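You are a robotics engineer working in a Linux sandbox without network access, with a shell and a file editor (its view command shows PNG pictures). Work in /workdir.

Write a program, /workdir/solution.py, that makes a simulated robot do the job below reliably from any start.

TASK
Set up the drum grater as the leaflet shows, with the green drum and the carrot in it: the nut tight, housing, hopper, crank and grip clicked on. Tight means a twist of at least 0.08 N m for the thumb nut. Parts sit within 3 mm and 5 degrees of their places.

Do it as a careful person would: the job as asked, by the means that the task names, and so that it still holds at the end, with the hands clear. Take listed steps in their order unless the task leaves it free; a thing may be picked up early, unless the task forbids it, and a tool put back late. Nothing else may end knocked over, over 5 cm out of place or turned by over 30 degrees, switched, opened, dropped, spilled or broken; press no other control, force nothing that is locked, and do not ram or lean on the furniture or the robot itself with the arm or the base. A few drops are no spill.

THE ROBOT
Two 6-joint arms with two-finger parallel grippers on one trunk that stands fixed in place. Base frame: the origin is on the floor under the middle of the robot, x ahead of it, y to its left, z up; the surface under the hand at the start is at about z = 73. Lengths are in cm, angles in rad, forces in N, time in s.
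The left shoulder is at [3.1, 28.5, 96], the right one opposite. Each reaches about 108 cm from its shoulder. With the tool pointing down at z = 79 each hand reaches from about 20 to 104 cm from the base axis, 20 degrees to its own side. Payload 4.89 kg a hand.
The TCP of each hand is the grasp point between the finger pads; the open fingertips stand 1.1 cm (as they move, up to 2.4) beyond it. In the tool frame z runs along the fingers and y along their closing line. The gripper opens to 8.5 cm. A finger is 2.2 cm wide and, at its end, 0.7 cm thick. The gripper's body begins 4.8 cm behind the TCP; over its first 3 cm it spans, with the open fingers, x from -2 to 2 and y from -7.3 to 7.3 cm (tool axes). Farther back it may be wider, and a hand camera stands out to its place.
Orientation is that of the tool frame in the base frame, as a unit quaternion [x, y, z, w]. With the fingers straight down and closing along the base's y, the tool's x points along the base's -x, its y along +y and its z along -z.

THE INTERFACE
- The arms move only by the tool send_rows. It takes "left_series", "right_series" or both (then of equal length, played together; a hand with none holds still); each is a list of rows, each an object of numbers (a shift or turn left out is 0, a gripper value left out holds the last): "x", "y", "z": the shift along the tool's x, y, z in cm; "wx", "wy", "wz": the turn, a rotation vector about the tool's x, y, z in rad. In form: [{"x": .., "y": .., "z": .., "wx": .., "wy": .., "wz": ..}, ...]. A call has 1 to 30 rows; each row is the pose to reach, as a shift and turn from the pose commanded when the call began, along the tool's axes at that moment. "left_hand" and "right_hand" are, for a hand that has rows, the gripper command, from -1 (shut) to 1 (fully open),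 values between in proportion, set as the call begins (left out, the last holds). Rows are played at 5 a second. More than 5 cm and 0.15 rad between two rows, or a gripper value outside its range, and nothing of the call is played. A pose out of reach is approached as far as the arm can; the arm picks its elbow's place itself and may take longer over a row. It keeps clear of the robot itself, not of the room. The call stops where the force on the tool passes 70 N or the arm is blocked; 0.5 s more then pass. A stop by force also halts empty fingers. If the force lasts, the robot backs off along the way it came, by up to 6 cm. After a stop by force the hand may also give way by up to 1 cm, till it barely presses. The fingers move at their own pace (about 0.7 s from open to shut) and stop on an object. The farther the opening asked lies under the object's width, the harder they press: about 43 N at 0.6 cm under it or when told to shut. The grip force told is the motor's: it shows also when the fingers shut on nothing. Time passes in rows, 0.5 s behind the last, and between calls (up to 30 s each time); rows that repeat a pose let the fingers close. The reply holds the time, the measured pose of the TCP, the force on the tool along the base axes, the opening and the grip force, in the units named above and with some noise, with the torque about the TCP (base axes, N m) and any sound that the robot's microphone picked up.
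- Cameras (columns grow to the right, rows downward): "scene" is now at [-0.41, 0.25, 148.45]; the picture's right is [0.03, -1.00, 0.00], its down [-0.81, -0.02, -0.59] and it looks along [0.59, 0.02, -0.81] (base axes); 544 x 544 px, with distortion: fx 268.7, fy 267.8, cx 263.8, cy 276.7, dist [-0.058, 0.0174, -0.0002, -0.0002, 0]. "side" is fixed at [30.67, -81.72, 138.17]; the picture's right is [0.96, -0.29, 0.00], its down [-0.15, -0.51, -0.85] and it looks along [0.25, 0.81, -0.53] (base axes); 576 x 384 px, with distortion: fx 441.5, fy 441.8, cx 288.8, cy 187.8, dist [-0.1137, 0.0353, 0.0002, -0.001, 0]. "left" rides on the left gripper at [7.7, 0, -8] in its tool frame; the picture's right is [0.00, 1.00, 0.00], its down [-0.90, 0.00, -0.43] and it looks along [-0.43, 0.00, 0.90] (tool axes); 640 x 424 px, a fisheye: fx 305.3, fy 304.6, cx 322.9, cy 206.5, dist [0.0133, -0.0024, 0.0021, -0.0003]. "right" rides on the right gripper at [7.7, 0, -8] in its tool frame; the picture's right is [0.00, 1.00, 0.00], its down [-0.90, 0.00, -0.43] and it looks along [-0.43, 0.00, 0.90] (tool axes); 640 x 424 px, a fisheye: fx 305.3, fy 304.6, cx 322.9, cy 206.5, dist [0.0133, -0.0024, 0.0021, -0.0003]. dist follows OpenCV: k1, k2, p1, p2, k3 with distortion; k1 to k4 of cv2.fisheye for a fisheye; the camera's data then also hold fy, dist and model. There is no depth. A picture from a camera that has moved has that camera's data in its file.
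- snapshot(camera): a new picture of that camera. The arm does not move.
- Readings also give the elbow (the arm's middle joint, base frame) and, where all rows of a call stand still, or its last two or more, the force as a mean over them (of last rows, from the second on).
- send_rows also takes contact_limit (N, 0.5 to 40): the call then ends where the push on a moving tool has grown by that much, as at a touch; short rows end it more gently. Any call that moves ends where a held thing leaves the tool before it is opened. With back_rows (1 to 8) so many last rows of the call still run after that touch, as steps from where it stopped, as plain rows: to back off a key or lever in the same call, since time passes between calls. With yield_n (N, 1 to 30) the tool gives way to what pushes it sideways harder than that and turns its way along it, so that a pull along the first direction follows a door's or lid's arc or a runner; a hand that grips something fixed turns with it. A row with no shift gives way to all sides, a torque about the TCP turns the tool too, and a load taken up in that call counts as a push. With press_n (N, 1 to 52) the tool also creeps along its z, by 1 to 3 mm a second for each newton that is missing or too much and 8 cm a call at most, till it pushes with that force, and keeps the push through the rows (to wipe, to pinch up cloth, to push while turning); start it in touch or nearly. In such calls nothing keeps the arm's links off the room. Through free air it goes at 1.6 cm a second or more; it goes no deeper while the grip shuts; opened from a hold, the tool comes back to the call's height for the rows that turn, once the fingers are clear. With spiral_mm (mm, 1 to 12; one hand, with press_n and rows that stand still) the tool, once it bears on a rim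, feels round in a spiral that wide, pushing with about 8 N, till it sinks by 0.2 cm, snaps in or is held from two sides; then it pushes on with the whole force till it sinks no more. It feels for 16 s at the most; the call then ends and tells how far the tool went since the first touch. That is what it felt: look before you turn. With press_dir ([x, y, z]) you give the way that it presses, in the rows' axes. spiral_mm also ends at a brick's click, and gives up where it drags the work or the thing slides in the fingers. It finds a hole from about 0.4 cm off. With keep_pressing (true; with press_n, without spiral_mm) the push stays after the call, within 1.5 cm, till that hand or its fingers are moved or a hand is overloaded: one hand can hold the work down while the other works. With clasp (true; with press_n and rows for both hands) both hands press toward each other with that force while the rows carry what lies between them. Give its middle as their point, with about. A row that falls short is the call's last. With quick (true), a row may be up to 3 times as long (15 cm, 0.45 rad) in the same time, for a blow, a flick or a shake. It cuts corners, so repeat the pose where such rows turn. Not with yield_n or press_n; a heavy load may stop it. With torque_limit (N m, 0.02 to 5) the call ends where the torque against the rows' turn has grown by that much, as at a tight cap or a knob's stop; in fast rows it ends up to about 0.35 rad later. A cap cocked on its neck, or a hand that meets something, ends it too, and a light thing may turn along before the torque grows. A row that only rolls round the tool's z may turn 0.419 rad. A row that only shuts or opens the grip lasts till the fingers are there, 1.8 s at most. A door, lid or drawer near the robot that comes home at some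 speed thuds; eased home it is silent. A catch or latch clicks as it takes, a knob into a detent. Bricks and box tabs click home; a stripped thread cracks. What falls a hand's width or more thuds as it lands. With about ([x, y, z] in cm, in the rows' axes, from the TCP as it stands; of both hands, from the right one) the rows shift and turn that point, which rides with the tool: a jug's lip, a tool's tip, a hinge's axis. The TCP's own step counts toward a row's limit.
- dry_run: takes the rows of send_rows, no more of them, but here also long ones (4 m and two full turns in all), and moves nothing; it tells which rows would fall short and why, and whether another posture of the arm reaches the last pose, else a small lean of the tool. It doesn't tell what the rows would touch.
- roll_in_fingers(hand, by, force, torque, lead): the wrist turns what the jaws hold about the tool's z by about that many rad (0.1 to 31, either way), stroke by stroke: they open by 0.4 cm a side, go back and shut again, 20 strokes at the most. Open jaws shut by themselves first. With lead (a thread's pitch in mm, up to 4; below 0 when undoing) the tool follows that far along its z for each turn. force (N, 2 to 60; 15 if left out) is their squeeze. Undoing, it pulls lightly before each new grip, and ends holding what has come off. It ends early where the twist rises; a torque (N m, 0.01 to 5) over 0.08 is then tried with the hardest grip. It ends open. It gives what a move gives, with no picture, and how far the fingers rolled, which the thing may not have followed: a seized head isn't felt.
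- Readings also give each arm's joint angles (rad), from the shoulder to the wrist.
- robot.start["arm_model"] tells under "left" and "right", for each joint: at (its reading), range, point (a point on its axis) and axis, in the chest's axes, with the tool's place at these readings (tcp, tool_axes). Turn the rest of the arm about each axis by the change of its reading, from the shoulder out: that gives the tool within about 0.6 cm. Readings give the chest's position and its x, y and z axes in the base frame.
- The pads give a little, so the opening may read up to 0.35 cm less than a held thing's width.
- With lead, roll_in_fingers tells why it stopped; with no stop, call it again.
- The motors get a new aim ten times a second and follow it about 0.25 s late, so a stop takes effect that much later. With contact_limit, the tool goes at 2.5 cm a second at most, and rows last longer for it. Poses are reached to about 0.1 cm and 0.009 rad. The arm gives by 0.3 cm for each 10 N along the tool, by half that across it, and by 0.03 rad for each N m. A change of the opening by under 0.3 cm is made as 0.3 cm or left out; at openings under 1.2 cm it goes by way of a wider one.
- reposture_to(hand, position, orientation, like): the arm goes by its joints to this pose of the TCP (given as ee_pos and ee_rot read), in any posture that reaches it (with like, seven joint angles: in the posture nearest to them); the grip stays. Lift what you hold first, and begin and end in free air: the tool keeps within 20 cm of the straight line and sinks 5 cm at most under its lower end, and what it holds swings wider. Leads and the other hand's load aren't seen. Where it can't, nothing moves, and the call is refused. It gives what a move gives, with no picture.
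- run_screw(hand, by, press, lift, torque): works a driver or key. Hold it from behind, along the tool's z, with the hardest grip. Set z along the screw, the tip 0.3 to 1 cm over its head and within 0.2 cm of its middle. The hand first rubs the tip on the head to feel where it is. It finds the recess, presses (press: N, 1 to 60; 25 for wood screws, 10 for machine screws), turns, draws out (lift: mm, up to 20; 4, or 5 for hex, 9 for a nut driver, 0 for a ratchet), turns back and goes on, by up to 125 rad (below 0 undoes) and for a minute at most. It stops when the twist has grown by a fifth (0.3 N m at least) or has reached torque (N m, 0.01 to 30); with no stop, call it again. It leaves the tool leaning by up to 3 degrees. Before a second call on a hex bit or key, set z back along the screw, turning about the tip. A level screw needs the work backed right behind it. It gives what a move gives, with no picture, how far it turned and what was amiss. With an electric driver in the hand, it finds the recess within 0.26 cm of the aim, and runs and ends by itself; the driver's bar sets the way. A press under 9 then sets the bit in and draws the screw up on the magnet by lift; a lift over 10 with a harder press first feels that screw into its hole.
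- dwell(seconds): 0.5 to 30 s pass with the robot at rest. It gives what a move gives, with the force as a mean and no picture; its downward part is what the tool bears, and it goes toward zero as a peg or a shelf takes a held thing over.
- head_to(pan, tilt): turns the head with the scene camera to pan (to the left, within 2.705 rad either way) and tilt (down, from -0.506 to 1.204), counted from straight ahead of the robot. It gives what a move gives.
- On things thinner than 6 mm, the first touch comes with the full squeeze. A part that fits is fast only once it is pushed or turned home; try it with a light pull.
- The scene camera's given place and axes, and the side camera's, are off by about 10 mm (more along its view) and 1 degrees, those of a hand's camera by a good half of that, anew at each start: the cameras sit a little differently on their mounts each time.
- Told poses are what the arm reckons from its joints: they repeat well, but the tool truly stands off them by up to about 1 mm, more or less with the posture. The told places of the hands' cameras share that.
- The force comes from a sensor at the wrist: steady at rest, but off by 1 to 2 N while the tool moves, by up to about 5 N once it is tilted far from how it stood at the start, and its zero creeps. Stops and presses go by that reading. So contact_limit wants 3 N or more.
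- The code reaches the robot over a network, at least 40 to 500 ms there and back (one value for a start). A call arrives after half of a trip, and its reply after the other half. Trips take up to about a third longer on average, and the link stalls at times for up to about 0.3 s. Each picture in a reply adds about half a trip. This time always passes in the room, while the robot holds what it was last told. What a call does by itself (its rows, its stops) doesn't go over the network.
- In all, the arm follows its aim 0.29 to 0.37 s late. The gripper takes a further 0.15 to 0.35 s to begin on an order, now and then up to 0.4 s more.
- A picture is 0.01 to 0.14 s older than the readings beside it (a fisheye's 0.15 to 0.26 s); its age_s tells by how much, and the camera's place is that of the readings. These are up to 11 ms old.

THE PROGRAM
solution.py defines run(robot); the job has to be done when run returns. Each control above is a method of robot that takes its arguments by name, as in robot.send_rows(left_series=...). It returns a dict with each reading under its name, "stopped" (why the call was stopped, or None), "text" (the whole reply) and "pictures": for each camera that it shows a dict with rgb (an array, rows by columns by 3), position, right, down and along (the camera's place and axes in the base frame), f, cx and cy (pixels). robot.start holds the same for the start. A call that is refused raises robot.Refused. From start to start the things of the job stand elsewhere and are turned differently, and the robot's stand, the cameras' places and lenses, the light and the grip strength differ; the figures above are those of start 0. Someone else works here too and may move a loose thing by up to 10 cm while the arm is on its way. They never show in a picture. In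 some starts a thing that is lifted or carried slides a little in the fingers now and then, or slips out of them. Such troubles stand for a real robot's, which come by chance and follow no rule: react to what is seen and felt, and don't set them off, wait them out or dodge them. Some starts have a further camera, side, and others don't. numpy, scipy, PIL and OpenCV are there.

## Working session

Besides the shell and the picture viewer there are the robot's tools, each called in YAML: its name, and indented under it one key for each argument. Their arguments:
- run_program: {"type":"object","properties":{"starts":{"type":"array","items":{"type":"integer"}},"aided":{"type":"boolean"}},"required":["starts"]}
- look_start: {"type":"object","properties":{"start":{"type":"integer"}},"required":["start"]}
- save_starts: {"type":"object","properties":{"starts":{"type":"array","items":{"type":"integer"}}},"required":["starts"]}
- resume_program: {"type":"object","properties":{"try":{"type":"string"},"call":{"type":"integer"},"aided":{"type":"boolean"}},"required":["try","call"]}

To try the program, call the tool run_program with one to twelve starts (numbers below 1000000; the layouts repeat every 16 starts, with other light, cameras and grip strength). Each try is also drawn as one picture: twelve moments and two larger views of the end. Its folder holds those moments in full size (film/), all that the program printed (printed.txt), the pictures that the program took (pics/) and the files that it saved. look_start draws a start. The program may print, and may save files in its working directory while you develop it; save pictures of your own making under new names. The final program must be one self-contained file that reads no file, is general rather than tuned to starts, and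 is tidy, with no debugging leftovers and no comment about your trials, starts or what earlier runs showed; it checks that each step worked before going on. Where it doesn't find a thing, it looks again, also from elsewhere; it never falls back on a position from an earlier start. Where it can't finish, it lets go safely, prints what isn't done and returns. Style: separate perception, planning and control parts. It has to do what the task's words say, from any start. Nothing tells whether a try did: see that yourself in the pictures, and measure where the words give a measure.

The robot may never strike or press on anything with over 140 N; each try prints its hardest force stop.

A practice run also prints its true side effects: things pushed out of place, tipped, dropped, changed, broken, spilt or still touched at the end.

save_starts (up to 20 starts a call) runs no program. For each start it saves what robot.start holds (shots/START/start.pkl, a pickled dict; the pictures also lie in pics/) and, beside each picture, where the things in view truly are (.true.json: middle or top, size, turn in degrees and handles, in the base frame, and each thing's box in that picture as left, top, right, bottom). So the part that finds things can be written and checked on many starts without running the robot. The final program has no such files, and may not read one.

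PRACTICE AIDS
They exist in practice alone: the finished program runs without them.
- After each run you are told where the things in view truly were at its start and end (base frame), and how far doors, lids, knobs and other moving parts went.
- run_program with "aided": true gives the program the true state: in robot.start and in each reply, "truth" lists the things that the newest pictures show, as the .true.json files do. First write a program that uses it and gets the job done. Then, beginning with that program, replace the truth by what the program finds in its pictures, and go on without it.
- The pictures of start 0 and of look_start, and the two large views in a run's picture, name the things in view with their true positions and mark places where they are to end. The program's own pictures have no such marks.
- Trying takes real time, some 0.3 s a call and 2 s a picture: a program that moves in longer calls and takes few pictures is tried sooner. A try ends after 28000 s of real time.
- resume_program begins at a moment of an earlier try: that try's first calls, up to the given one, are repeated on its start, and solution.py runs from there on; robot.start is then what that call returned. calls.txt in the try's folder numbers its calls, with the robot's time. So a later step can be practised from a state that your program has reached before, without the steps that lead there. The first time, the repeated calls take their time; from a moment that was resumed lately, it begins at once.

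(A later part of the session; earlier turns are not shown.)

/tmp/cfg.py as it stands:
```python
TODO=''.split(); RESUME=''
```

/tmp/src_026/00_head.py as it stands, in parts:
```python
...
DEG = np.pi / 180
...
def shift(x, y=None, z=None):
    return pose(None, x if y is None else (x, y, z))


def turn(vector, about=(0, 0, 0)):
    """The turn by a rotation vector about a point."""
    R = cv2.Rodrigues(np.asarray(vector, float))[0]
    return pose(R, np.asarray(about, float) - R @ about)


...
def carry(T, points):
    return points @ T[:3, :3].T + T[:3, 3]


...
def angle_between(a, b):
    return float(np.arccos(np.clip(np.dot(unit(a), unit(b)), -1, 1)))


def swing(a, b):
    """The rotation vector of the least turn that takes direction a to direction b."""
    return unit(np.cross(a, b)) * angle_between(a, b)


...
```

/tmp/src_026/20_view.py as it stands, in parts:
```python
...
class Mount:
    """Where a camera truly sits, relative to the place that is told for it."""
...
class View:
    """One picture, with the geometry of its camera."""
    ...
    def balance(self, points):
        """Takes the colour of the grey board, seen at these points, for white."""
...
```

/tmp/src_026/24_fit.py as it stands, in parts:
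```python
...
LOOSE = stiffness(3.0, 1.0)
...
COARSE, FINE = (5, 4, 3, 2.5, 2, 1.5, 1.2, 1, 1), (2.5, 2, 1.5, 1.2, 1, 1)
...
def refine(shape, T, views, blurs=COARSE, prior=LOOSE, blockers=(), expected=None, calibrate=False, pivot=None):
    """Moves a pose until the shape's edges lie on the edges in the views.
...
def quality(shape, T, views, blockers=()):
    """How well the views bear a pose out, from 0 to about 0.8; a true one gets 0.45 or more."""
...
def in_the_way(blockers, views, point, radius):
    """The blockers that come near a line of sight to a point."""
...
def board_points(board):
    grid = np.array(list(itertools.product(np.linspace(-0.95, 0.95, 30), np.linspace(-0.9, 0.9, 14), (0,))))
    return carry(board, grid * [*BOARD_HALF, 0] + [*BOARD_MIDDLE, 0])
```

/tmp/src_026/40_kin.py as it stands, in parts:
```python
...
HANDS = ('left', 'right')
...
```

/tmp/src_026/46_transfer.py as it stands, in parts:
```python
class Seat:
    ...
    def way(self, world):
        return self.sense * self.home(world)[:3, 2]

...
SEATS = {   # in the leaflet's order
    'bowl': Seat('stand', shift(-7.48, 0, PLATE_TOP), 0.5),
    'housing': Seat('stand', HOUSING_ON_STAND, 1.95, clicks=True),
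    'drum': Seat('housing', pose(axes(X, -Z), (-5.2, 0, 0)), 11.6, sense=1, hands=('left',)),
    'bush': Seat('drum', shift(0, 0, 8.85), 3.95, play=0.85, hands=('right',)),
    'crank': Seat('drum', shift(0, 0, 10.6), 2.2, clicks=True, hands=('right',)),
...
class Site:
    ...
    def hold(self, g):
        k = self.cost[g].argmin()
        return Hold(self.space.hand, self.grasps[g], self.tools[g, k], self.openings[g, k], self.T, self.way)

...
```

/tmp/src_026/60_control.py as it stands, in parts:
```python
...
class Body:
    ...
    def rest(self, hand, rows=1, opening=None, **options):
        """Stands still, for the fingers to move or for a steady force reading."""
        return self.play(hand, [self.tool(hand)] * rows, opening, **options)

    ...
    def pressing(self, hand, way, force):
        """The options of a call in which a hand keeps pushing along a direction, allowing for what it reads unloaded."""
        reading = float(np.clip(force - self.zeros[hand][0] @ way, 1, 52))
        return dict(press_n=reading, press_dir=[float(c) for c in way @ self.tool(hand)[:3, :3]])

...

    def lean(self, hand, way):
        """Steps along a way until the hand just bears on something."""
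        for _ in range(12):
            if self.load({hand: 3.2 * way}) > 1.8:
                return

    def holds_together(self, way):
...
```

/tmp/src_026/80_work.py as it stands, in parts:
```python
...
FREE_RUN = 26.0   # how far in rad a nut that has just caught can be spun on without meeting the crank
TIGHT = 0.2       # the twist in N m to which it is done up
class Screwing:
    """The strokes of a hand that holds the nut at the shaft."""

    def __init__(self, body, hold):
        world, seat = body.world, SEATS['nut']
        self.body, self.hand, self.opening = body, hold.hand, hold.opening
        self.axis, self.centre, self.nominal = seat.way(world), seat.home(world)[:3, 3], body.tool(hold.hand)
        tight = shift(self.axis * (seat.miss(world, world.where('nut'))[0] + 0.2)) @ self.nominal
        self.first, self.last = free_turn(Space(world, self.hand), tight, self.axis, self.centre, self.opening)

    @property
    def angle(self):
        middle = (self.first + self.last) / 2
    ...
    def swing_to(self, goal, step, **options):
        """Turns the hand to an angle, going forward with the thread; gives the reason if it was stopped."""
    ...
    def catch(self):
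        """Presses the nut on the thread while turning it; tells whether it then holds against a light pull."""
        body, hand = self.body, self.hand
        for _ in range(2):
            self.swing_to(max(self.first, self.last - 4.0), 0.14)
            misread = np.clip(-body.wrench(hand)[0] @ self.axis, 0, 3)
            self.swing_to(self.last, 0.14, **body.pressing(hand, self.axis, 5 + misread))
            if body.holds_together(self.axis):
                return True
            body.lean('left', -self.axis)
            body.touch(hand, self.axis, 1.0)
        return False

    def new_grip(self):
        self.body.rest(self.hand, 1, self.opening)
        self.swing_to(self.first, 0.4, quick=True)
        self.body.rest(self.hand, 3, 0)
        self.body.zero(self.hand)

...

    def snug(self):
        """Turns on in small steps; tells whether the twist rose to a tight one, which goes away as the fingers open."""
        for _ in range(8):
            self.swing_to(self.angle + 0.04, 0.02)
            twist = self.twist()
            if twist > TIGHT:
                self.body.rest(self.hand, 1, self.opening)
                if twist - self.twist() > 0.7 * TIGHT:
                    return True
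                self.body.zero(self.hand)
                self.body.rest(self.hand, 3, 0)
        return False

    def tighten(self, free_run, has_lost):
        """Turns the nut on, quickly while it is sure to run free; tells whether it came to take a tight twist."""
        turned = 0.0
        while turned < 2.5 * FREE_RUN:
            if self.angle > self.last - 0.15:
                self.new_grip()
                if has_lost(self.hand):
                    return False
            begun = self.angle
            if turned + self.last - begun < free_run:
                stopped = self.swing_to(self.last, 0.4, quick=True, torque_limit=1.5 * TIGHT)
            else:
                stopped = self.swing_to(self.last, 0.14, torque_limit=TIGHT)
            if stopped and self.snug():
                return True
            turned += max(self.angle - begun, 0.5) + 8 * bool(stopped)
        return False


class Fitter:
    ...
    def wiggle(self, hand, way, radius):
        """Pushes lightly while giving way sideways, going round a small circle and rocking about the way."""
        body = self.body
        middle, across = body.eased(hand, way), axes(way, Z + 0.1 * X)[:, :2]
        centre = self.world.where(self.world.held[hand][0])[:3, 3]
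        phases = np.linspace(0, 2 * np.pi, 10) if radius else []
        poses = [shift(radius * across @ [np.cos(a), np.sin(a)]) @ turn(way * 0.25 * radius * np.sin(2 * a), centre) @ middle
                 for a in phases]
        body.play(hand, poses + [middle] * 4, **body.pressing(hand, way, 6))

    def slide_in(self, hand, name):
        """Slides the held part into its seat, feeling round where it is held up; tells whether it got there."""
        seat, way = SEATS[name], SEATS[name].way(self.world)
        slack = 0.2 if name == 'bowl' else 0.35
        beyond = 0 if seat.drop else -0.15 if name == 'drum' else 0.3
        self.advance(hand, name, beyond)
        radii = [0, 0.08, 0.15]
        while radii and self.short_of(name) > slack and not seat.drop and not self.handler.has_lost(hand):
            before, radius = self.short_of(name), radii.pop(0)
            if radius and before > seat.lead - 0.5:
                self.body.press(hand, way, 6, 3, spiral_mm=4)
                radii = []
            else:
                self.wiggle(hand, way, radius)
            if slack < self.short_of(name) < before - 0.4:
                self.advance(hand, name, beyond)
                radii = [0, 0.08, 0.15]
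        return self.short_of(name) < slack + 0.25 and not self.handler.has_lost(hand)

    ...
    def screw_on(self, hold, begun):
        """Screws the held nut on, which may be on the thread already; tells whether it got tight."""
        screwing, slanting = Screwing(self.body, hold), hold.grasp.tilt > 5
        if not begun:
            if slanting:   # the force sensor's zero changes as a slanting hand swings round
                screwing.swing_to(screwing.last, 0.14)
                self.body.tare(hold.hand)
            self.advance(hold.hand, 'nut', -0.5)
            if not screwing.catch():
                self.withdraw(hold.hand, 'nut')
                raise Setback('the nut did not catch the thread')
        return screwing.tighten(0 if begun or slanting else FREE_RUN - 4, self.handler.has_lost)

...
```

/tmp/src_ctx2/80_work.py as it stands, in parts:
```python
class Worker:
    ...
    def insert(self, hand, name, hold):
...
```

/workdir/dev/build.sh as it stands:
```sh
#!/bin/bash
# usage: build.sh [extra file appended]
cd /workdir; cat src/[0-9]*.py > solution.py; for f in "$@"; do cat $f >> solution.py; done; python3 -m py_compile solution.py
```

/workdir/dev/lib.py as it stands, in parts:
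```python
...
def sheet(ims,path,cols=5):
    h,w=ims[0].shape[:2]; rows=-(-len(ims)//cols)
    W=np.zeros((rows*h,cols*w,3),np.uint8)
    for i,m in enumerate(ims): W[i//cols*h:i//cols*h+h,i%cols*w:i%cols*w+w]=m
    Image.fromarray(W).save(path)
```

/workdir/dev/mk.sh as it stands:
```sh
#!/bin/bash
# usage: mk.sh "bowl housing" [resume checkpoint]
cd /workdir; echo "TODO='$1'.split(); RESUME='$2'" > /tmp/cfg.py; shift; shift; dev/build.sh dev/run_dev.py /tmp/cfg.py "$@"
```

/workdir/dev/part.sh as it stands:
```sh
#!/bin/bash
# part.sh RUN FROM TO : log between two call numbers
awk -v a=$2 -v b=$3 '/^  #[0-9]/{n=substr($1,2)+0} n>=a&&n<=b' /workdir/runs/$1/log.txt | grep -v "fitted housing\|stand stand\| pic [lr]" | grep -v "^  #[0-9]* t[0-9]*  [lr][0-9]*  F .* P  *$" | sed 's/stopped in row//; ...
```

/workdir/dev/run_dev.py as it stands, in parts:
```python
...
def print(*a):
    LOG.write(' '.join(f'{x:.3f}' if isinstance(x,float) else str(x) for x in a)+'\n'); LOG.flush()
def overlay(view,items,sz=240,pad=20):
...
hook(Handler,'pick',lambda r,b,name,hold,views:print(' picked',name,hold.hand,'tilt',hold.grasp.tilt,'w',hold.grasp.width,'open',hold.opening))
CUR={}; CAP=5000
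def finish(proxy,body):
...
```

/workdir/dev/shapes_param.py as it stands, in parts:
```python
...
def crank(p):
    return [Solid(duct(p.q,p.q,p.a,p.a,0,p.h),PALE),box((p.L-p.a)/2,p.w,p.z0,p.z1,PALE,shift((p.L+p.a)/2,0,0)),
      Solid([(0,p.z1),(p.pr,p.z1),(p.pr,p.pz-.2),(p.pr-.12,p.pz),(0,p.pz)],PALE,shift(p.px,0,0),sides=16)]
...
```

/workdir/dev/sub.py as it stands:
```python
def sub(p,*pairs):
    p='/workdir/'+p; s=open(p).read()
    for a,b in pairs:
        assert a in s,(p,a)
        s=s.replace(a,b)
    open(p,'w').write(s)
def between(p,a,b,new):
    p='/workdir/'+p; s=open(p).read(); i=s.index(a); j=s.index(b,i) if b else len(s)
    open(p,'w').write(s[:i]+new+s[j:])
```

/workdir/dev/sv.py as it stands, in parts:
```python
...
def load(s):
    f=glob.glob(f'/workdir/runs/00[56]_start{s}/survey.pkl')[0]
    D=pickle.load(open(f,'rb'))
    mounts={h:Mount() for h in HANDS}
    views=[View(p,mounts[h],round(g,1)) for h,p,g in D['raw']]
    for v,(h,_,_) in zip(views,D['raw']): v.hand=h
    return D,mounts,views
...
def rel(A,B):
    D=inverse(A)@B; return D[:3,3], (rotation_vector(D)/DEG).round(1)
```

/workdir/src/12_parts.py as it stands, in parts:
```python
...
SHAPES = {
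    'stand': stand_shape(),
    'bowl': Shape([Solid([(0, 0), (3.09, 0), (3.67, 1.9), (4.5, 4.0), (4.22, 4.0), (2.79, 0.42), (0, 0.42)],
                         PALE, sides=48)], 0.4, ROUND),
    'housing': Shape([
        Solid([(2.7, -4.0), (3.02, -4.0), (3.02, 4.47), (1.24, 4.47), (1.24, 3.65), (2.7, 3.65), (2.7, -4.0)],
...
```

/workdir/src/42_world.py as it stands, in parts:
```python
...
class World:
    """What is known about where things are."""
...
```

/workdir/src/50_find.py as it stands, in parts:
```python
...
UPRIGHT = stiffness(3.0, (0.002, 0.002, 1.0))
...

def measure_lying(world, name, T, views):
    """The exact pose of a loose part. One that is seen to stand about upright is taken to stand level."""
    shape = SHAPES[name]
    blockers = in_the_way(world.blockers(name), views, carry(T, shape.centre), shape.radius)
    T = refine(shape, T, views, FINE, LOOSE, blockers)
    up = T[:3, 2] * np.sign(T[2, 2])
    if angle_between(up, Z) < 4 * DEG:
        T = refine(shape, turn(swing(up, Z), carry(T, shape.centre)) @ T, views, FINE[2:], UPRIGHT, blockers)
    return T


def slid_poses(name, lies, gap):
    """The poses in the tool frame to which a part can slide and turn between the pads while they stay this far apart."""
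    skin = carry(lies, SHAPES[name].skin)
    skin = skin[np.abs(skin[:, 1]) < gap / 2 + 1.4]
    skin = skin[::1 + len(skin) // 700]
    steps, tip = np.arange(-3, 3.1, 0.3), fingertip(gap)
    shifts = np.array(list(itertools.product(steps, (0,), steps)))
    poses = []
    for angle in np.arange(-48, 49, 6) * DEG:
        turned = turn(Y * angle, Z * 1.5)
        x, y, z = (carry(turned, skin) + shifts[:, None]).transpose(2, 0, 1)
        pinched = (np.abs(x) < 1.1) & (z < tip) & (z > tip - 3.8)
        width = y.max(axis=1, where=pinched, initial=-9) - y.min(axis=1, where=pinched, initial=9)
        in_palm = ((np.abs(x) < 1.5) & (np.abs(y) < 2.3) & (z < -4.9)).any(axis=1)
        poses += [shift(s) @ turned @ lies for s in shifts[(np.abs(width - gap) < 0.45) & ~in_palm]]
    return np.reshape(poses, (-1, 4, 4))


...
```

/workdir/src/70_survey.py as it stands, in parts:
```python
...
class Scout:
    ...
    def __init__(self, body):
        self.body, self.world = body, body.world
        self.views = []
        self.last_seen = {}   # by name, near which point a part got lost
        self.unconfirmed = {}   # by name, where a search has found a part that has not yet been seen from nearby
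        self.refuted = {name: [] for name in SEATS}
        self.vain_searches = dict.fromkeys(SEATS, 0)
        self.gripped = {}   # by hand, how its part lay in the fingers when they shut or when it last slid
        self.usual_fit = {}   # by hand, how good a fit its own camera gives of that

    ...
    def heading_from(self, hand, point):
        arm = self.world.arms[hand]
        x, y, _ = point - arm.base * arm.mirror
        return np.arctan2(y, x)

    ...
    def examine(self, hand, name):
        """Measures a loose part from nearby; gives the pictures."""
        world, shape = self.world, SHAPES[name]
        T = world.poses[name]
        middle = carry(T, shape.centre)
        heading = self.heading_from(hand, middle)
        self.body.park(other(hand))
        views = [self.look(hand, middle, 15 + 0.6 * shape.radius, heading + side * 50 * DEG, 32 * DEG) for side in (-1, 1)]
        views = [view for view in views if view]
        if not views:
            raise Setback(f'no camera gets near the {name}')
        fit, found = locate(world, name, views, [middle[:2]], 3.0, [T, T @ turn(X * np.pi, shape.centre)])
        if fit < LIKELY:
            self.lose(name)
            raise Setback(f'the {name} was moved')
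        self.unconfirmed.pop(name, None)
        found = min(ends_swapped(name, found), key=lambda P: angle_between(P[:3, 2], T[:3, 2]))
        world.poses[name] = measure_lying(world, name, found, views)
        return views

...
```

```bash
cd /workdir; dev/part.sh 027_start101 815 1100 200 | grep -v " r4 F\|right_hand=0.0" | sed 's/LF \(\[[^]]*\]\) \[[^]]*\]/LF \1/; s/the torque grew by the amount asked/TQ/' | cut -c1-150 | head -120
```

```text
 #816 t1922 l18 cl=3.5 F [ 0.2 -0.6 1.9] M [ 0.06 0.07 -0.01] gap 3.240 P [-0.3 0.09 22.84] 10 (left): TOUCH 
 #817 t1924 l4 press_n=18.3 F [-1.2 -1.2 17.2] M [0.09 0.23 0. ] gap 3.310 P [-0.32 0.1 22.82] 
 #818 t1926 l4 press_n=22.8 F [-2.2 -1.2 22.9] M [ 0.06 0.17 -0.01] gap 3.360 P [-0.32 0.09 22.81] {'heard': 'snap'}
 #819 t1928 l4 press_n=1.8 F [-0.5 -1.9 3.2] M [0.11 0.1 0.01] gap 3.240 P [-0.27 0.12 22.86] 
 CLICK housing True grip force 0.200 0.000
 PRESSED HOME housing True
 fitted drum im125 q 0.19 moved [0. 0. 0.] [0. 0. 0.] at [-5.59 0.08 12.13]
 #827 t1953 l17 left_hand=0.73 F [-0.6 0.1 -0.1] M [-0.01 -0.08 -0.01] gap 7.390 P [-5.79 -0.16 17.72] 
 #830 t1959 l9 cl=8 F [0.4 0.6 0.9] M [-0.08 0.06 -0.01] gap 7.390 P [-5.77 0.11 12.72] 
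 #831 t1962 l10 yield_n=2 left_hand=-1.0 F [-0.1 0.6 0.9] M [-0.1 0.02 -0.02] gap 5.640 P [-5.78 0.08 12.73] 
 #832 t1964 l4 F [-0.2 0.4 0.8] M [-0.08 0.02 -0.04] gap 5.640 P [-5.78 0.08 12.74] 
 #833 t1966 l4 F [-4.8 -0.2 1.5] M [-0.08 -0.08 0.02] gap 5.640 P [-5.76 0.08 12.74] 
 #836 t1976 r10 cl=8 F [-0.3 0. 0.4] M [ 0.01 -0.02 -0. ] gap 4.440 P [ 7.53 0.35 13.94] LF [-3.8 -0.1 1.4] 
 #837 t1980 r10 yield_n=2 right_hand=-1.0 F [ 0.1 -0. 0.5] M [-0.04 -0.03 -0.02] gap 2.760 P [ 7.52 0.26 13.94] LF [-3.8 -0.3 1.1] 
 #840 t1986 r4 quick=True F [-5.4 -0. 2.7] M [-0.46 -0.3 -0.75] gap 4.440 P [ 7.55 -1.5 12.85] LF [-4.5 -0. 1. ] 
 #841 t1988 r3 right_hand=-1.0 F [-7. -2.3 2.3] M [-0.43 -0.29 -0.71] gap 2.760 P [ 7.55 -1.48 12.84] LF [-3.6 -0.5 0.8] 
 #842 t1991 r10 torque_limit=0.2 F [ 0.2 -1.2 0.4] M [-0. -0.03 -0.05] gap 2.760 P [ 7.55 0.45 13.92] LF [-0.9 0.1 -0.1] {'heard': 'pop'}
 #844 t1995 r4 quick=True F [-5.9 0.1 2.6] M [-0.45 -0.34 -0.81] gap 4.440 P [ 7.56 -1.43 12.83] LF [-0.3 -1.1 0.2] 
 #845 t1997 r3 right_hand=-1.0 F [-5.9 -0.1 2.2] M [-0.45 -0.35 -0.83] gap 2.760 P [ 7.56 -1.43 12.81] LF [-0.6 0.5 0. ] 
 #846 t1999 r10 torque_limit=0.2 F [-3. -0.1 2.3] M [-0.41 -0.37 -0.51] gap 2.710 P [ 7.54 -1.18 13.14] LF [-1.5 0.9 0.2] 4 (right): TQ 
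 #857 t2019 r3 right_hand=-1.0 F [-3.6 0.4 1.7] M [-0.2 -0.38 -0.42] gap 2.760 P [ 7.58 -1.19 13.46] LF [-0.4 -0.6 -0.3] 
 #866 t2036 r6 torque_limit=0.2 F [ 0.5 -0.7 5.4] M [ 0.04 -0.01 0.1 ] gap 2.760 P [ 7.59 0.51 13.95] LF [ 1.4 -0.2 3.2] 
 #868 t2040 r4 quick=True F [-5.7 0.3 2.4] M [-0.43 -0.32 -0.75] gap 4.440 P [ 7.6 -1.38 12.59] LF [ 0.1 -0.1 2. ] 
 #869 t2042 r3 right_hand=-1.0 F [-5.3 1. 4.5] M [-0.35 -0.28 -0.75] gap 2.760 P [ 7.59 -1.37 12.63] LF [ 0.5 -0.4 3.2] 
 #870 t2046 r10 torque_limit=0.2 F [-1.8 0.3 0.2] M [-0.02 -0.02 0.19] gap 2.760 P [ 7.54 0.41 13.79] LF [0.9 0.2 0.5] 
 #872 t2050 r4 quick=True F [-5.1 0.6 2.4] M [-0.44 -0.31 -0.67] gap 4.390 P [ 7.57 -1.46 12.86] LF [-0.8 1.2 0.8] 
 #873 t2052 r3 right_hand=-1.0 F [-4.7 0.4 2.3] M [-0.49 -0.31 -0.69] gap 2.760 P [ 7.57 -1.46 12.84] LF [-1.5 1.5 0.6] 
 #874 t2055 r10 torque_limit=0.2 F [-3. -0.1 1.2] M [-0.25 -0.37 -0.33] gap 2.760 P [ 7.55 -0.96 13.45] LF [-0.6 0.3 1.2] 5 (right): TQ 
 #879 t2064 r3 right_hand=-1.0 F [-2.9 -0. 1.2] M [-0.2 -0.31 -0.27] gap 2.760 P [ 7.55 -0.9 13.55] LF [-0.5 0.4 1.1] 
 #894 t2091 r4 torque_limit=0.2 F [-0.8 1.2 1.8] M [ 0.07 0.04 -0.09] gap 2.760 P [ 7.54 0.44 13.95] LF [ 0.5 -0.6 0.3] 
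 #896 t2095 r4 quick=True F [-5.2 0.8 2.7] M [-0.5 -0.29 -0.69] gap 4.390 P [ 7.54 -1.46 12.85] LF [-1.4 0.6 0.5] 
 #897 t2097 r3 right_hand=-1.0 F [-5.1 0.3 2.5] M [-0.48 -0.31 -0.71] gap 2.760 P [ 7.55 -1.46 12.83] LF [-1.3 0.9 0.6] 
 #898 t2100 r10 torque_limit=0.2 F [-3.2 0.2 1. ] M [-0.27 -0.33 -0.34] gap 2.760 P [ 7.55 -1. 13.38] LF [-1.3 0.3 0.7] 4 (right): TQ 
 #903 t2109 r3 right_hand=-1.0 F [-2.9 0.4 1.2] M [-0.24 -0.33 -0.29] gap 2.760 P [ 7.56 -0.95 13.48] LF [-0.8 0.6 0.5] 
 #918 t2136 r4 torque_limit=0.2 F [-1. 2. 1.3] M [-0.02 0.09 0.01] gap 2.760 P [ 7.53 0.38 13.94] LF [ 0.1 -0.6 0.5] 
 #920 t2140 r4 quick=True F [-6.1 0.5 2.7] M [-0.46 -0.35 -0.8 ] gap 4.440 P [ 7.53 -1.45 12.89] LF [-1. 1.1 0.3] 
 #921 t2142 r3 right_hand=-1.0 F [-5.1 0.1 2.2] M [-0.46 -0.3 -0.71] gap 2.760 P [ 7.52 -1.44 12.84] LF [-1.4 2. -0.1] 
 #922 t2144 r10 torque_limit=0.2 F [-1.8 -0.1 1. ] M [-0.2 -0.35 -0.26] gap 2.760 P [ 7.53 -0.84 13.51] LF [-1. 0.2 1. ] 6 (right): TQ 
 #927 t2154 r3 right_hand=-1.0 F [-2.5 -0.1 1.3] M [-0.11 -0.29 -0.21] gap 2.760 P [ 7.61 -0.86 13.6 ] LF [-0.3 0.1 0.2] 
 #942 t2180 r4 torque_limit=0.2 F [1.1 0.8 0.1] M [-0.01 -0.04 0.09] gap 2.760 P [ 7.56 0.49 13.98] LF [-2.3 -0.2 0.2] 
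 #944 t2183 r4 quick=True F [-5.4 0.8 2.8] M [-0.52 -0.31 -0.71] gap 4.440 P [ 7.55 -1.51 12.8 ] LF [-0.8 1. 0.3] 
 #945 t2185 r3 right_hand=-1.0 F [-5.2 -0. 2.4] M [-0.44 -0.29 -0.69] gap 2.760 P [ 7.56 -1.48 12.77] LF [-1.2 1.2 0.4] 
 #946 t2187 r10 torque_limit=0.2 F [-4.5 0.2 2.9] M [-0.36 -0.34 -0.56] gap 2.760 P [ 7.53 -1.31 13.11] LF [0.2 0.8 0.6] 3 (right): TQ 
 #955 t2203 r3 right_hand=-1.0 F [-4.1 0. 1.8] M [-0.29 -0.43 -0.52] gap 2.760 P [ 7.59 -1.2 13.22] LF [-1.3 -0.2 0.1] 
 #966 t2224 r7 torque_limit=0.2 F [0.7 3.3 0.6] M [ 0.04 -0.01 -0.01] gap 2.760 P [ 7.53 0.39 13.98] LF [-0.2 -1.8 0.5] 
 #968 t2228 r4 quick=True F [-5.9 -0. 2.6] M [-0.44 -0.34 -0.77] gap 4.440 P [ 7.58 -1.43 12.83] LF [0.1 0.2 0.7] 
 #969 t2230 r3 right_hand=-1.0 F [-5.7 -0.2 2.5] M [-0.48 -0.3 -0.73] gap 2.760 P [ 7.58 -1.45 12.79] LF [-0.7 0.7 0.7] 
 #970 t2232 r10 torque_limit=0.2 F [-3.5 0.3 0.5] M [-0.24 -0.37 -0.39] gap 2.760 P [ 7.61 -1.09 13.32] LF [-0.3 0.8 0.2] 4 (right): TQ 
 #975 t2242 r3 right_hand=-1.0 F [-3.8 0.2 1.5] M [-0.22 -0.41 -0.42] gap 2.760 P [ 7.6 -1.08 13.39] LF [-1.1 0.5 -0.3] 
 #990 t2269 r3 right_hand=-1.0 F [-2.3 0.7 1.2] M [-0.11 -0.3 -0.19] gap 2.760 P [ 7.57 -0.74 13.69] LF [-0.9 0.1 -0.4] 
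 #993 t2275 r5 torque_limit=0.2 F [0. 3.1 2.6] M [ 0.1 -0.03 -0.14] gap 2.760 P [ 7.56 0.43 13.97] LF [-0.2 -2.3 -0. ] 
 #995 t2279 r4 quick=True F [-5.7 0.5 2.6] M [-0.46 -0.34 -0.75] gap 4.440 P [ 7.53 -1.55 12.78] LF [-0.7 -0.4 0.3] 
 #996 t2281 r3 right_hand=-1.0 F [-5.8 0.2 2.6] M [-0.43 -0.33 -0.76] gap 2.760 P [ 7.55 -1.54 12.78] LF [-0.7 -0.4 0.2] 
 #997 t2284 r10 torque_limit=0.2 F [-4. -0.3 1.6] M [-0.19 -0.28 -0.3 ] gap 2.760 P [ 7.55 -1. 13.45] LF [0.6 0.5 0.4] 5 (right): TQ 
 #1002 t2293 r3 right_hand=-1.0 F [-2.5 0.3 1.2] M [-0.19 -0.32 -0.27] gap 2.760 P [ 7.56 -0.91 13.49] LF [-0.8 0.3 0.4] 
 SCREWED False short 0.563
 fitted drum im126 q 0.00 moved [0. 0. 0.] [0. 0. 0.] at [-5.51 0.13 12.07]
 seated nut im127 q 0.76 moved [-0.17 0.06 -0.07] [0. 0.5 0.3] at [ 6.62 0.36 11.92]
 SEATED nut False [0.33 0.15 0.67]
nut: the nut is not home
 #1023 t2331 l2 left_hand=0.76 F [-0.7 0.4 0.3] M [-0.07 -0.09 -0.02] gap 7.560 P [-5.69 0.02 12.82] 
 #1027 t2342 l7 left_hand=-0.22 F [-1.4 0.3 0.1] M [-0.02 -0.18 -0.01] gap 3.310 P [-0.37 0.24 28.05] 
 #1030 t2347 l8 cl=5 F [-0.2 1.1 0.4] M [-0.13 -0.03 -0.01] gap 3.310 P [-0.27 0.08 23.25] 
 #1032 t2352 l18 cl=3.5 F [-0.3 0.6 1.3] M [-0.06 -0.03 -0.01] gap 3.310 P [-0.21 0.09 22.99] 8 (left): TOUCH 
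 #1033 t2353 l4 press_n=18.3 F [-1.6 0.1 16.7] M [-0.1 0.13 -0.02] gap 3.410 P [-0.17 0.11 22.94] 
 #1034 t2356 l4 press_n=22.8 F [-3.4 -0.6 21.2] M [-0.12 0.21 -0.04] gap 3.070 P [-0.2 0.11 22.87] {'heard': 'snap'}
 #1035 t2358 l4 press_n=1.8 F [-0.9 0.4 2.7] M [-0.02 -0.07 -0. ] gap 3.000 P [-0.2 0.11 22.89] 
 CLICK housing True grip force 0.100 0.100
 #1036 t2359 l5 F [-0.9 0.9 0.3] M [-0.12 -0.12 -0.02] gap 3.290 P 3 (left): the held thing left the tool 
 PRESSED HOME housing True
 fitted drum im129 q 0.18 moved [0. 0. 0.] [0. 0. 0.] at [-5.55 0.08 12.14]
 #1044 t2384 l17 left_hand=0.73 F [-0.9 1.1 0.1] M [-0.13 -0.13 -0.02] gap 7.390 P [-5.71 0.01 17.92] 
 #1046 t2389 l10 cl=8 F [-0.3 0.6 0.8] M [-0.09 -0.06 -0.01] gap 7.390 P [-5.74 0.09 12.73] 
 #1047 t2393 l10 yield_n=2 left_hand=-1.0 F [-0.5 0.5 0.6] M [-0.09 -0.05 -0.02] gap 5.640 P [-5.76 -0.01 12.77] 
 #1048 t2394 l4 F [-0.5 0.8 0.6] M [-0.11 -0.04 -0.01] gap 5.640 P [-5.76 -0.01 12.77] 
 #1049 t2396 l4 F [-2.8 -1.4 0.9] M [-0.13 -0.05 -0. ] gap 5.640 P [-5.76 0. 12.77] 
 #1052 t2406 r9 cl=8 F [-0.9 -0.3 0.7] M [ 0.03 -0.13 -0. ] gap 4.440 P [ 7.35 0.09 13.9 ] LF [-3.5 -1.6 1. ] 
 #1053 t2410 r10 yield_n=2 right_hand=-1.0 F [-0.4 0. 0.7] M [-0.06 -0.11 0.02] gap 2.760 P [ 7.35 0.07 13.92] LF [-3.1 -1.6 1. ] 
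 #1055 t2413 r2 torque_limit=0.2 F [-0.1 0.7 0.4] M [-0.05 -0.05 -0.03] gap 2.760 P [ 7.32 0.44 13.97] LF [-2.6 -1. 0.5] 
 #1057 t2416 r3 quick=True F [-4.9 0.6 2.2] M [-0.43 -0.33 -0.61] gap 4.440 P [ 7.41 -1.3 12.93] LF [-3.5 0.3 1.3] 
 #1058 t2419 r3 right_hand=-1.0 F [-4.5 0.1 2. ] M [-0.4 -0.33 -0.66] gap 2.810 P [ 7.41 -1.32 12.92] LF [-3.2 -1.6 1. ] 
 #1059 t2422 r9 torque_limit=0.2 F [-0.1 0.4 0. ] M [ 0.02 -0.12 0.06] gap 2.810 P [ 7.31 0.38 13.91] LF [-4.2 0.6 0.3] 
 #1061 t2425 r3 quick=True F [-4.8 0.6 2.5] M [-0.46 -0.29 -0.62] gap 4.490 P [ 7.33 -1.29 12.97] LF [-4.8 -0.3 0.4] 
 #1062 t2428 r3 right_hand=-1.0 F [-4. -0.5 2.4] M [-0.48 -0.34 -0.6 ] gap 2.810 P [ 7.33 -1.28 12.93] LF [-1.6 0.4 0.3] 
 #1063 t2429 r9 torque_limit=0.2 F [-4.4 0.1 1.9] M [-0.43 -0.48 -0.54] gap 2.810 P [ 7.37 -1.12 13.05] LF [-0.8 0.3 -0.6] 3 (right): TQ {'heard': 'po
 #1070 t2442 r3 right_hand=-1.0 F [-3.5 0.3 1.8] M [-0.32 -0.35 -0.47] gap 2.810 P [ 7.37 -1.29 13.22] LF [-1.3 0.2 -0.5] 
 #1085 t2470 r3 right_hand=-1.0 F [-3.2 -0.2 0.9] M [-0.17 -0.41 -0.28] gap 2.810 P [ 7.37 -0.9 13.54] LF [-0.6 0.6 0.4] 
 #1086 t2472 r6 torque_limit=0.2 F [ 0.5 -0.2 3.5] M [-0. -0.1 0.21] gap 2.810 P [ 7.35 0.51 13.94] LF [-0.8 1.4 2.5] 
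 #1088 t2476 r4 quick=True F [-4.9 0.3 2.2] M [-0.39 -0.3 -0.62] gap 4.490 P [ 7.28 -1.34 12.87] LF [-0.4 0.2 1.7] 
 #1089 t2479 r3 right_hand=-1.0 F [-5. -0.2 1.8] M [-0.42 -0.34 -0.66] gap 2.810 P [ 7.27 -1.34 12.83] LF [-1.6 1.4 0.7] 
 #1090 t2480 r9 torque_limit=0.2 F [-6.2 -2.7 4.6] M [-0.17 -0.28 -0.44] gap 2.810 P [ 7.39 -1.12 13.24] LF [2.6 0.5 0.1] 4 (right): TQ 
 #1095 t2489 r3 right_hand=-1.0 F [-4.5 0.2 1.6] M [-0.24 -0.41 -0.49] gap 2.810 P [ 7.32 -1.08 13.22] LF [-0.8 0.2 0.1] 
```

```bash
cd /workdir; cat > /tmp/p.py <<'EOF'
exec(open('/workdir/dev/sv.py').read())
run='027_start101'
R=pickle.load(open(f'/workdir/runs/{run}/raw.pkl','rb')); D=pickle.load(open(f'/workdir/runs/{run}/ck_crank.pkl','rb'))
raw=[x for x in R['raw'] if 230<=x[0]<=272]; R['raw']=None
w=World.__new__(World); w.__dict__.update(D['world'])
mounts={h:Mount() for h in HANDS}
for h in HANDS: mounts[h].error=D['mounts'][h]
V={}
for n,h,p,g in raw:
    V[n]=View(p,mounts[h],round(g,1)); V[n].balance(board_points(w.stand))
print(list(V))
pickle.dump((w.board,raw,D['mounts']),open('/tmp/crank.pkl','wb'))
ks=list(V)
sh=SHAPES['crank']
for trio in ([k for k in ks if 246<k<254],[k for k in ks if 263<k<271]):
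    vs=[V[k] for k in trio]; print(trio)
    best=None
    for a in range(0,360,15):
        T=refine(sh,w.board@shift(-23.55,-8.22,-0.1)@turn(Z*a*DEG),vs,COARSE,UPRIGHT); q=quality(sh,T,vs)
        if best is None or q>best[0]: best=q,T
    T=best[1]; print('flat',[round(quality(sh,T,[v]),2) for v in vs])
    T2=refine(sh,T,vs[:2],COARSE,LOOSE); print('free2',[round(quality(sh,T2,[v]),2) for v in vs],rel(T,T2))
    T3=refine(sh,T,vs[:2],COARSE,UPRIGHT); print('up2',[round(quality(sh,T3,[v]),2) for v in vs],rel(T,T3))
sheet([overlay(v,[(sh,P)]) for P in (T,T2) for v in vs],'/tmp/s.png',3)
EOF
OPENBLAS_NUM_THREADS=1 python3 /tmp/p.py
```

```text
[232, 234, 236, 241, 243, 249, 251, 253, 258, 260, 266, 268, 270]
[249, 251, 253]
flat [np.float64(0.61), np.float64(0.56), np.float64(0.75)]
free2 [np.float64(0.51), np.float64(0.45), np.float64(0.61)] (array([0.041, 0.065, 0.021]), array([ 5.3, -1.5,  0.7]))
up2 [np.float64(0.66), np.float64(0.54), np.float64(0.65)] (array([ 0.012, -0.034,  0.034]), array([-0. , -0. ,  0.1]))
[266, 268, 270]
flat [np.float64(0.6), np.float64(0.53), np.float64(0.76)]
free2 [np.float64(0.49), np.float64(0.43), np.float64(0.58)] (array([0.043, 0.074, 0.01 ]), array([ 5.5, -1.7,  0.6]))
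up2 [np.float64(0.65), np.float64(0.51), np.float64(0.68)] (array([ 0.01 , -0.029,  0.025]), array([-0. , -0. ,  0.1]))
```

View /tmp/s.png

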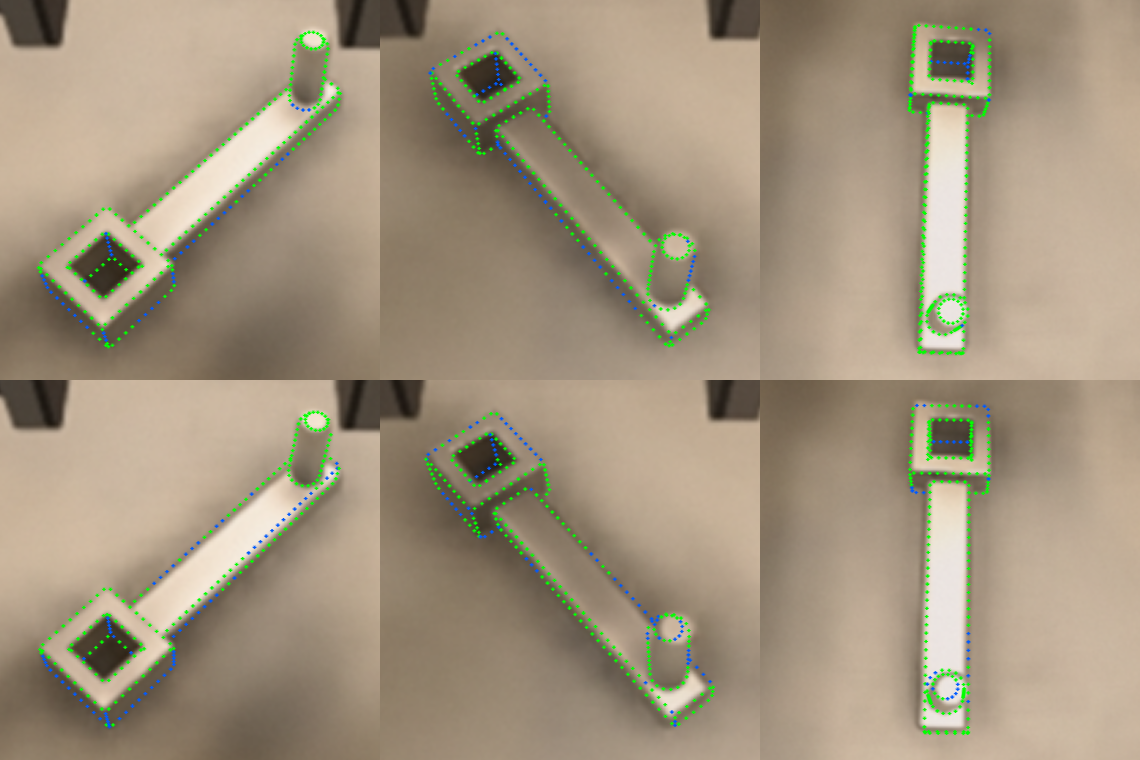

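```bash
cd /workdir; grep -l crack runs/*/log.txt; for r in 36 39 40; do dev/sum.sh 027_start$r | grep -v "picked\|^==\|SEATED.*True\|CLICK.*True"; done; cat > /tmp/e.py <<'EOF'
import sys; sys.path.insert(0,'/workdir/dev')
from sub import *
between('src/50_find.py',"def measure_lying","def slid_poses",'''def measure_lying(world, name, T, views):
    """The exact pose of a loose part. One that stands about upright is taken to stand level, unless it is seen to lean."""
    shape = SHAPES[name]
    blockers = in_the_way(world.blockers(name), views, carry(T, shape.centre), shape.radius)
    T = refine(shape, T, views, FINE, LOOSE, blockers)
    up = T[:3, 2] * np.sign(T[2, 2])
    if angle_between(up, Z) < 12 * DEG:
        level = refine(shape, turn(swing(up, Z), carry(T, shape.centre)) @ T, views, FINE[1:], UPRIGHT, blockers)
        if angle_between(up, Z) < 4 * DEG or quality(shape, level, views, blockers) > quality(shape, T, views, blockers):
            return level
    return T


''')
sub('src/70_survey.py',
("""        self.vain_searches = dict.fromkeys(SEATS, 0)
""","""        self.vain_searches = dict.fromkeys(SEATS, 0)
        self.sides = {name: itertools.cycle((0, 30 * DEG, -30 * DEG)) for name in SEATS}   # whence to examine a part next
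"""),
('''        """Measures a loose part from nearby; gives the pictures."""''','''        """Measures a loose part from nearby, each time from other sides; gives the pictures."""'''),
("""        heading = self.heading_from(hand, middle)
        self.body.park""","""        heading = self.heading_from(hand, middle) + next(self.sides[name])
        self.body.park"""))
sub('src/60_control.py',
('''    def lean(self, hand, way):
        """Steps along a way until the hand just bears on something."""
        for _ in range(12):
            if self.load({hand: 3.2 * way}) > 1.8:
                return
''','''    def lean(self, hand, way, force=3.2):
        """Steps along a way, giving way sideways, until the hand bears on something with most of a light force."""
        for _ in range(12):
            if self.load({hand: force * way}) > 0.75 * force - 0.6:
                return
'''))
sub('src/80_work.py',
("""        phases = np.linspace(0, 2 * np.pi, 10) if radius else []
        poses = [shift(radius * across @ [np.cos(a), np.sin(a)]) @ turn(way * 0.25 * radius * np.sin(2 * a), centre) @ middle
                 for a in phases]
""","""        poses = [shift(radius * across @ [np.cos(a), np.sin(a)]) @ turn(way * 0.25 * radius * np.sin(2 * a), centre) @ middle
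                 for a in np.linspace(0, 2 * np.pi, 10)]
"""),
("""            if radius and before > seat.lead - 0.5:
""","""            if not radius:
                self.body.lean(hand, way, 6.5)
            elif before > seat.lead - 0.5:
"""),
('''    """The strokes of a hand that holds the nut at the shaft."""
''','''    """The strokes of a hand that holds the nut at the shaft.

    A slanting hand has to swing wide: it goes slowly to stay on its arc, and its force sensor's zero drifts on the way."""
'''),
("""        self.body, self.hand, self.opening = body, hold.hand, hold.opening
""","""        self.body, self.hand, self.opening, self.slanting = body, hold.hand, hold.opening, hold.grasp.tilt > 5
        self.pace = 0.06 if self.slanting else 0.14
"""),
("self.swing_to(self.last, 0.14, **body.pressing(","self.swing_to(self.last, self.pace, **body.pressing("),
('''    def snug(self):
        """Turns on in small steps; tells whether the twist rose to a tight one, which goes away as the fingers open."""
        for _ in range(8):
            self.swing_to(self.angle + 0.04, 0.02)
            twist = self.twist()
            if twist > TIGHT:
                self.body.rest(self.hand, 1, self.opening)
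                if twist - self.twist() > 0.7 * TIGHT:
                    return True
''','''    def was_tight(self, twist):
        """Opens the fingers; tells whether a tight twist goes away with that, which a drift of the sensor would not."""
        self.body.rest(self.hand, 1, self.opening)
        return twist - self.twist() > 0.7 * TIGHT

    def snug(self):
        """Turns on in small steps; tells whether the twist rose to a tight one."""
        for _ in range(8):
            self.swing_to(self.angle + 0.04, 0.02)
            twist = self.twist()
            if twist > TIGHT:
                if self.was_tight(twist):
                    return True
'''),
("""            if self.angle > self.last - 0.15:
                self.new_grip()
""","""            if self.angle > self.last - 0.15:
                if self.slanting and turned > free_run and self.was_tight(self.twist()):
                    return True
                self.new_grip()
"""),
("""            if turned + self.last - begun < free_run:
                stopped = self.swing_to(self.last, 0.4, quick=True, torque_limit=1.5 * TIGHT)
            else:
                stopped = self.swing_to(self.last, 0.14, torque_limit=TIGHT)
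""","""            if turned + self.last - begun < free_run and not self.slanting:
                stopped = self.swing_to(self.last, 0.4, quick=True, torque_limit=1.5 * TIGHT)
            else:
                stopped = self.swing_to(self.last, self.pace, torque_limit=3.5 * TIGHT if self.slanting else TIGHT)
"""),
("""        screwing, slanting = Screwing(self.body, hold), hold.grasp.tilt > 5
        if not begun:
            if slanting:   # the force sensor's zero changes as a slanting hand swings round
""","""        screwing = Screwing(self.body, hold)
        if not begun:
            if screwing.slanting:
"""),
("0 if begun or slanting else FREE_RUN - 4","0 if begun else FREE_RUN - 4"))
sub('dev/run_dev.py',("CAP=5000","CAP=6000"))
EOF
python3 /tmp/e.py; sed -n '/^class Screwing/,/^class Fitter/p' src/80_work.py; dev/part.sh 027_start36 225 275 200 | grep -i "torque\|SCREWED\| r4 F" | tail -12
```

```text
#### 027_start36
 SCREWED True short -0.144
 SQUEEZED True
 SLID hopper im88 q 0.79 moved [-0.38 0.07 1.26] [ -5.1 -37.4 -0. ] at [36.23 0.52 5.72]
hopper: the hopper has slid in the fingers
 FOUND hopper im89 q 0.68 moved [-39.5 -14.49 14.54] [ 7.8 46.8 8.7] at [ -4.7 -13.57 19.85]
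The grater is set up.
#### 027_start39
 HANDED OVER by right True
nut: the nut was moved
 HUNTED nut [ 8.922 9.755 -0.046] [-0.007 -0.003 1. ]
 SCREWED True short 0.085
 SLID grip im77 q 0.93 moved [0.15 0.07 0.28] [ 0. -13.5 -0.5] at [12.89 0.14 5.6 ]
grip: the grip has slid in the fingers
 FOUND grip im78 q 0.71 moved [-19.2 -14.05 16.24] [ 0.6 -20.5 -2.7] at [ -6.09 -13.77 21.27]
 SQUEEZED True
The grater is set up.
#### 027_start40
 HANDED OVER by right True
 SCREWED True short -0.062
 SQUEEZED True
carrot: the carrot was moved
 HUNTED carrot [ 8.773 27.95 0.212] [ 0.999 0.038 -0.01 ]
 SLID carrot im108 q 0.81 moved [-0.01 0.05 -0.53] [-0.5 0.6 -0. ] at [-0.36 0.02 27.43]
carrot: the carrot has slid in the fingers
 FOUND carrot im109 q 0.68 moved [ -4.23 -13.7 -8.51] [ 4.2 8.9 -0.1] at [ -4.86 -13.55 18.97]
 HANDED OVER by left True
The grater is set up.
class Screwing:
    """The strokes of a hand that holds the nut at the shaft.

    A slanting hand has to swing wide: it goes slowly to stay on its arc, and its force sensor's zero drifts on the way."""

    def __init__(self, body, hold):
        world, seat = body.world, SEATS['nut']
        self.body, self.hand, self.opening, self.slanting = body, hold.hand, hold.opening, hold.grasp.tilt > 5
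        self.pace = 0.06 if self.slanting else 0.14
        self.axis, self.centre, self.nominal = seat.way(world), seat.home(world)[:3, 3], body.tool(hold.hand)
        tight = shift(self.axis * (seat.miss(world, world.where('nut'))[0] + 0.2)) @ self.nominal
        self.first, self.last = free_turn(Space(world, self.hand), tight, self.axis, self.centre, self.opening)

    @property
    def angle(self):
        middle = (self.first + self.last) / 2
        return middle + rotation_vector(self.body.tool(self.hand) @ inverse(turn(self.axis * middle) @ self.nominal)) @ self.axis

    def swing_to(self, goal, step, **options):
        """Turns the hand to an angle, going forward with the thread; gives the reason if it was stopped."""
        begun = self.angle
        angles = np.linspace(begun, goal, 2 + int(abs(goal - begun) / step))[1:]
        depths = ((self.body.tool(self.hand) - self.nominal)[:3, 3] @ self.axis
                  + THREAD_PITCH / (2 * np.pi) * np.maximum(angles - begun, 0))
        return self.body.play(self.hand, [shift(self.axis * d) @ turn(self.axis * a, self.centre) @ self.nominal
                                          for a, d in zip(angles, depths)], **options)

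    def catch(self):
        """Presses the nut on the thread while turning it; tells whether it then holds against a light pull."""
        body, hand = self.body, self.hand
        for _ in range(2):
            self.swing_to(max(self.first, self.last - 4.0), 0.14)
            misread = np.clip(-body.wrench(hand)[0] @ self.axis, 0, 3)
            self.swing_to(self.last, self.pace, **body.pressing(hand, self.axis, 5 + misread))
            if body.holds_together(self.axis):
                return True
            body.lean('left', -self.axis)
            body.touch(hand, self.axis, 1.0)
        return False

    def new_grip(self):
        self.body.rest(self.hand, 1, self.opening)
        self.swing_to(self.first, 0.4, quick=True)
        self.body.rest(self.hand, 3, 0)
        self.body.zero(self.hand)

    def twist(self):
        """The steady twist against turning on."""
        self.body.rest(self.hand, 4)
        return -self.body.twist(self.hand, self.axis, self.centre)

    def was_tight(self, twist):
        """Opens the fingers; tells whether a tight twist goes away with that, which a drift of the sensor would not."""
        self.body.rest(self.hand, 1, self.opening)
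        return twist - self.twist() > 0.7 * TIGHT

    def snug(self):
        """Turns on in small steps; tells whether the twist rose to a tight one."""
        for _ in range(8):
            self.swing_to(self.angle + 0.04, 0.02)
            twist = self.twist()
            if twist > TIGHT:
                if self.was_tight(twist):
                    return True
                self.body.zero(self.hand)
                self.body.rest(self.hand, 3, 0)
        return False

    def tighten(self, free_run, has_lost):
        """Turns the nut on, quickly while it is sure to run free; tells whether it came to take a tight twist."""
        turned = 0.0
        while turned < 2.5 * FREE_RUN:
            if self.angle > self.last - 0.15:
                if self.slanting and turned > free_run and self.was_tight(self.twist()):
                    return True
                self.new_grip()
                if has_lost(self.hand):
                    return False
            begun = self.angle
            if turned + self.last - begun < free_run and not self.slanting:
                stopped = self.swing_to(self.last, 0.4, quick=True, torque_limit=1.5 * TIGHT)
            else:
                stopped = self.swing_to(self.last, self.pace, torque_limit=3.5 * TIGHT if self.slanting else TIGHT)
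            if stopped and self.snug():
                return True
            turned += max(self.angle - begun, 0.5) + 8 * bool(stopped)
        return False


class Fitter:
 #243 t489 r4 F [-1.9 -4.2 -3. ] M [ 0.07 0.32 -0.61] gap 2.750 P [ 9.73 -0.05 12.06] LF [0.5 0.4 0.5] [-0.03 0.12 -0.01] 
 #244 t490 r4 F [ 0.4 -4.3 -2.6] M [ 0.06 0.32 -0.57] gap 2.750 P [ 9.7 -0.04 12.06] LF [-1.2 0.4 0.4] [-0.01 0.13 0.01] 
 #248 t500 r14 quick=True torque_limit=0.3 F [-1. -6.8 -2.1] M [ 0.07 0.22 -0.39] gap 2.750 P [ 9.62 0.01 12.01] LF [-0.4 1.4 0.7] [-0.06 0.03 0.1 ] 
 #252 t511 r14 quick=True torque_limit=0.3 F [-0.7 -6.8 -3.8] M [ 0.06 0.28 -0.39] gap 2.720 P [ 9.47 0.01 11.94] LF [-0.8 2.2 0.8] [ 0.01 -0.07 0.06] 
 #256 t522 r15 quick=True torque_limit=0.3 F [-2.1 -7.7 -0.3] M [ 0.06 0.36 -0.63] gap 2.750 P [ 9.39 -0.02 12.01] LF [-0.6 0.3 0.5] [-0.03 -0. 0.09] 
 #260 t536 r30 torque_limit=0.2 F [-1.6 -3.6 -1.3] M [ 0.07 0.51 -0.62] gap 2.750 P [ 9.31 0.07 12.09] LF [0.3 0.4 0.6] [-0.07 -0.09 -0.07] 
 #261 t539 r11 torque_limit=0.2 F [-1.4 -4.9 -3.1] M [ 0.06 0.31 -0.63] gap 2.750 P [ 9.27 -0.03 11.91] LF [-0.1 0.1 1.1] [-0.05 -0.01 0.01] 
 #265 t553 r30 torque_limit=0.2 F [-1.8 -6.7 1.8] M [ 0.04 0.57 -0.65] gap 2.810 P [ 9.13 0.02 12.07] LF [0.2 0.6 0.3] [-0.02 -0.04 0.08] 
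 #266 t556 r11 torque_limit=0.2 F [-1.3 -9.2 3.4] M [ 0.1 0.31 -0.43] gap 2.810 P [ 9.09 -0.01 12. ] LF [0.2 1.9 1.8] [-0.04 0.11 0.06] 
 #270 t570 r30 torque_limit=0.2 F [-1.3 -6.9 1.3] M [ 0.06 0.59 -0.67] gap 2.810 P [ 9.06 0.14 12.1 ] LF [-0.5 1. 0.5] [-0.06 -0.12 0.1 ] 
 #271 t573 r11 torque_limit=0.2 F [-1.3 -8. -1.4] M [ 0.2 0.23 -0.32] gap 2.810 P [ 9.01 0.01 11.92] LF [-1.1 2.1 1.3] [-0.11 -0.07 0.06] 
 #275 t581 r30 torque_limit=0.2 F [-1.6 -4. 0. ] M [-0.07 0.37 -0.72] gap 2.750 P [ 9. -0.13 11.98] LF [-0.6 -1.4 0.4] [ 0.21 -0.09 0.02] 3 (right): the torque grew by the amount asked 
```

```bash
cd /workdir; dev/mk.sh ""
```

```text
(no output)
```

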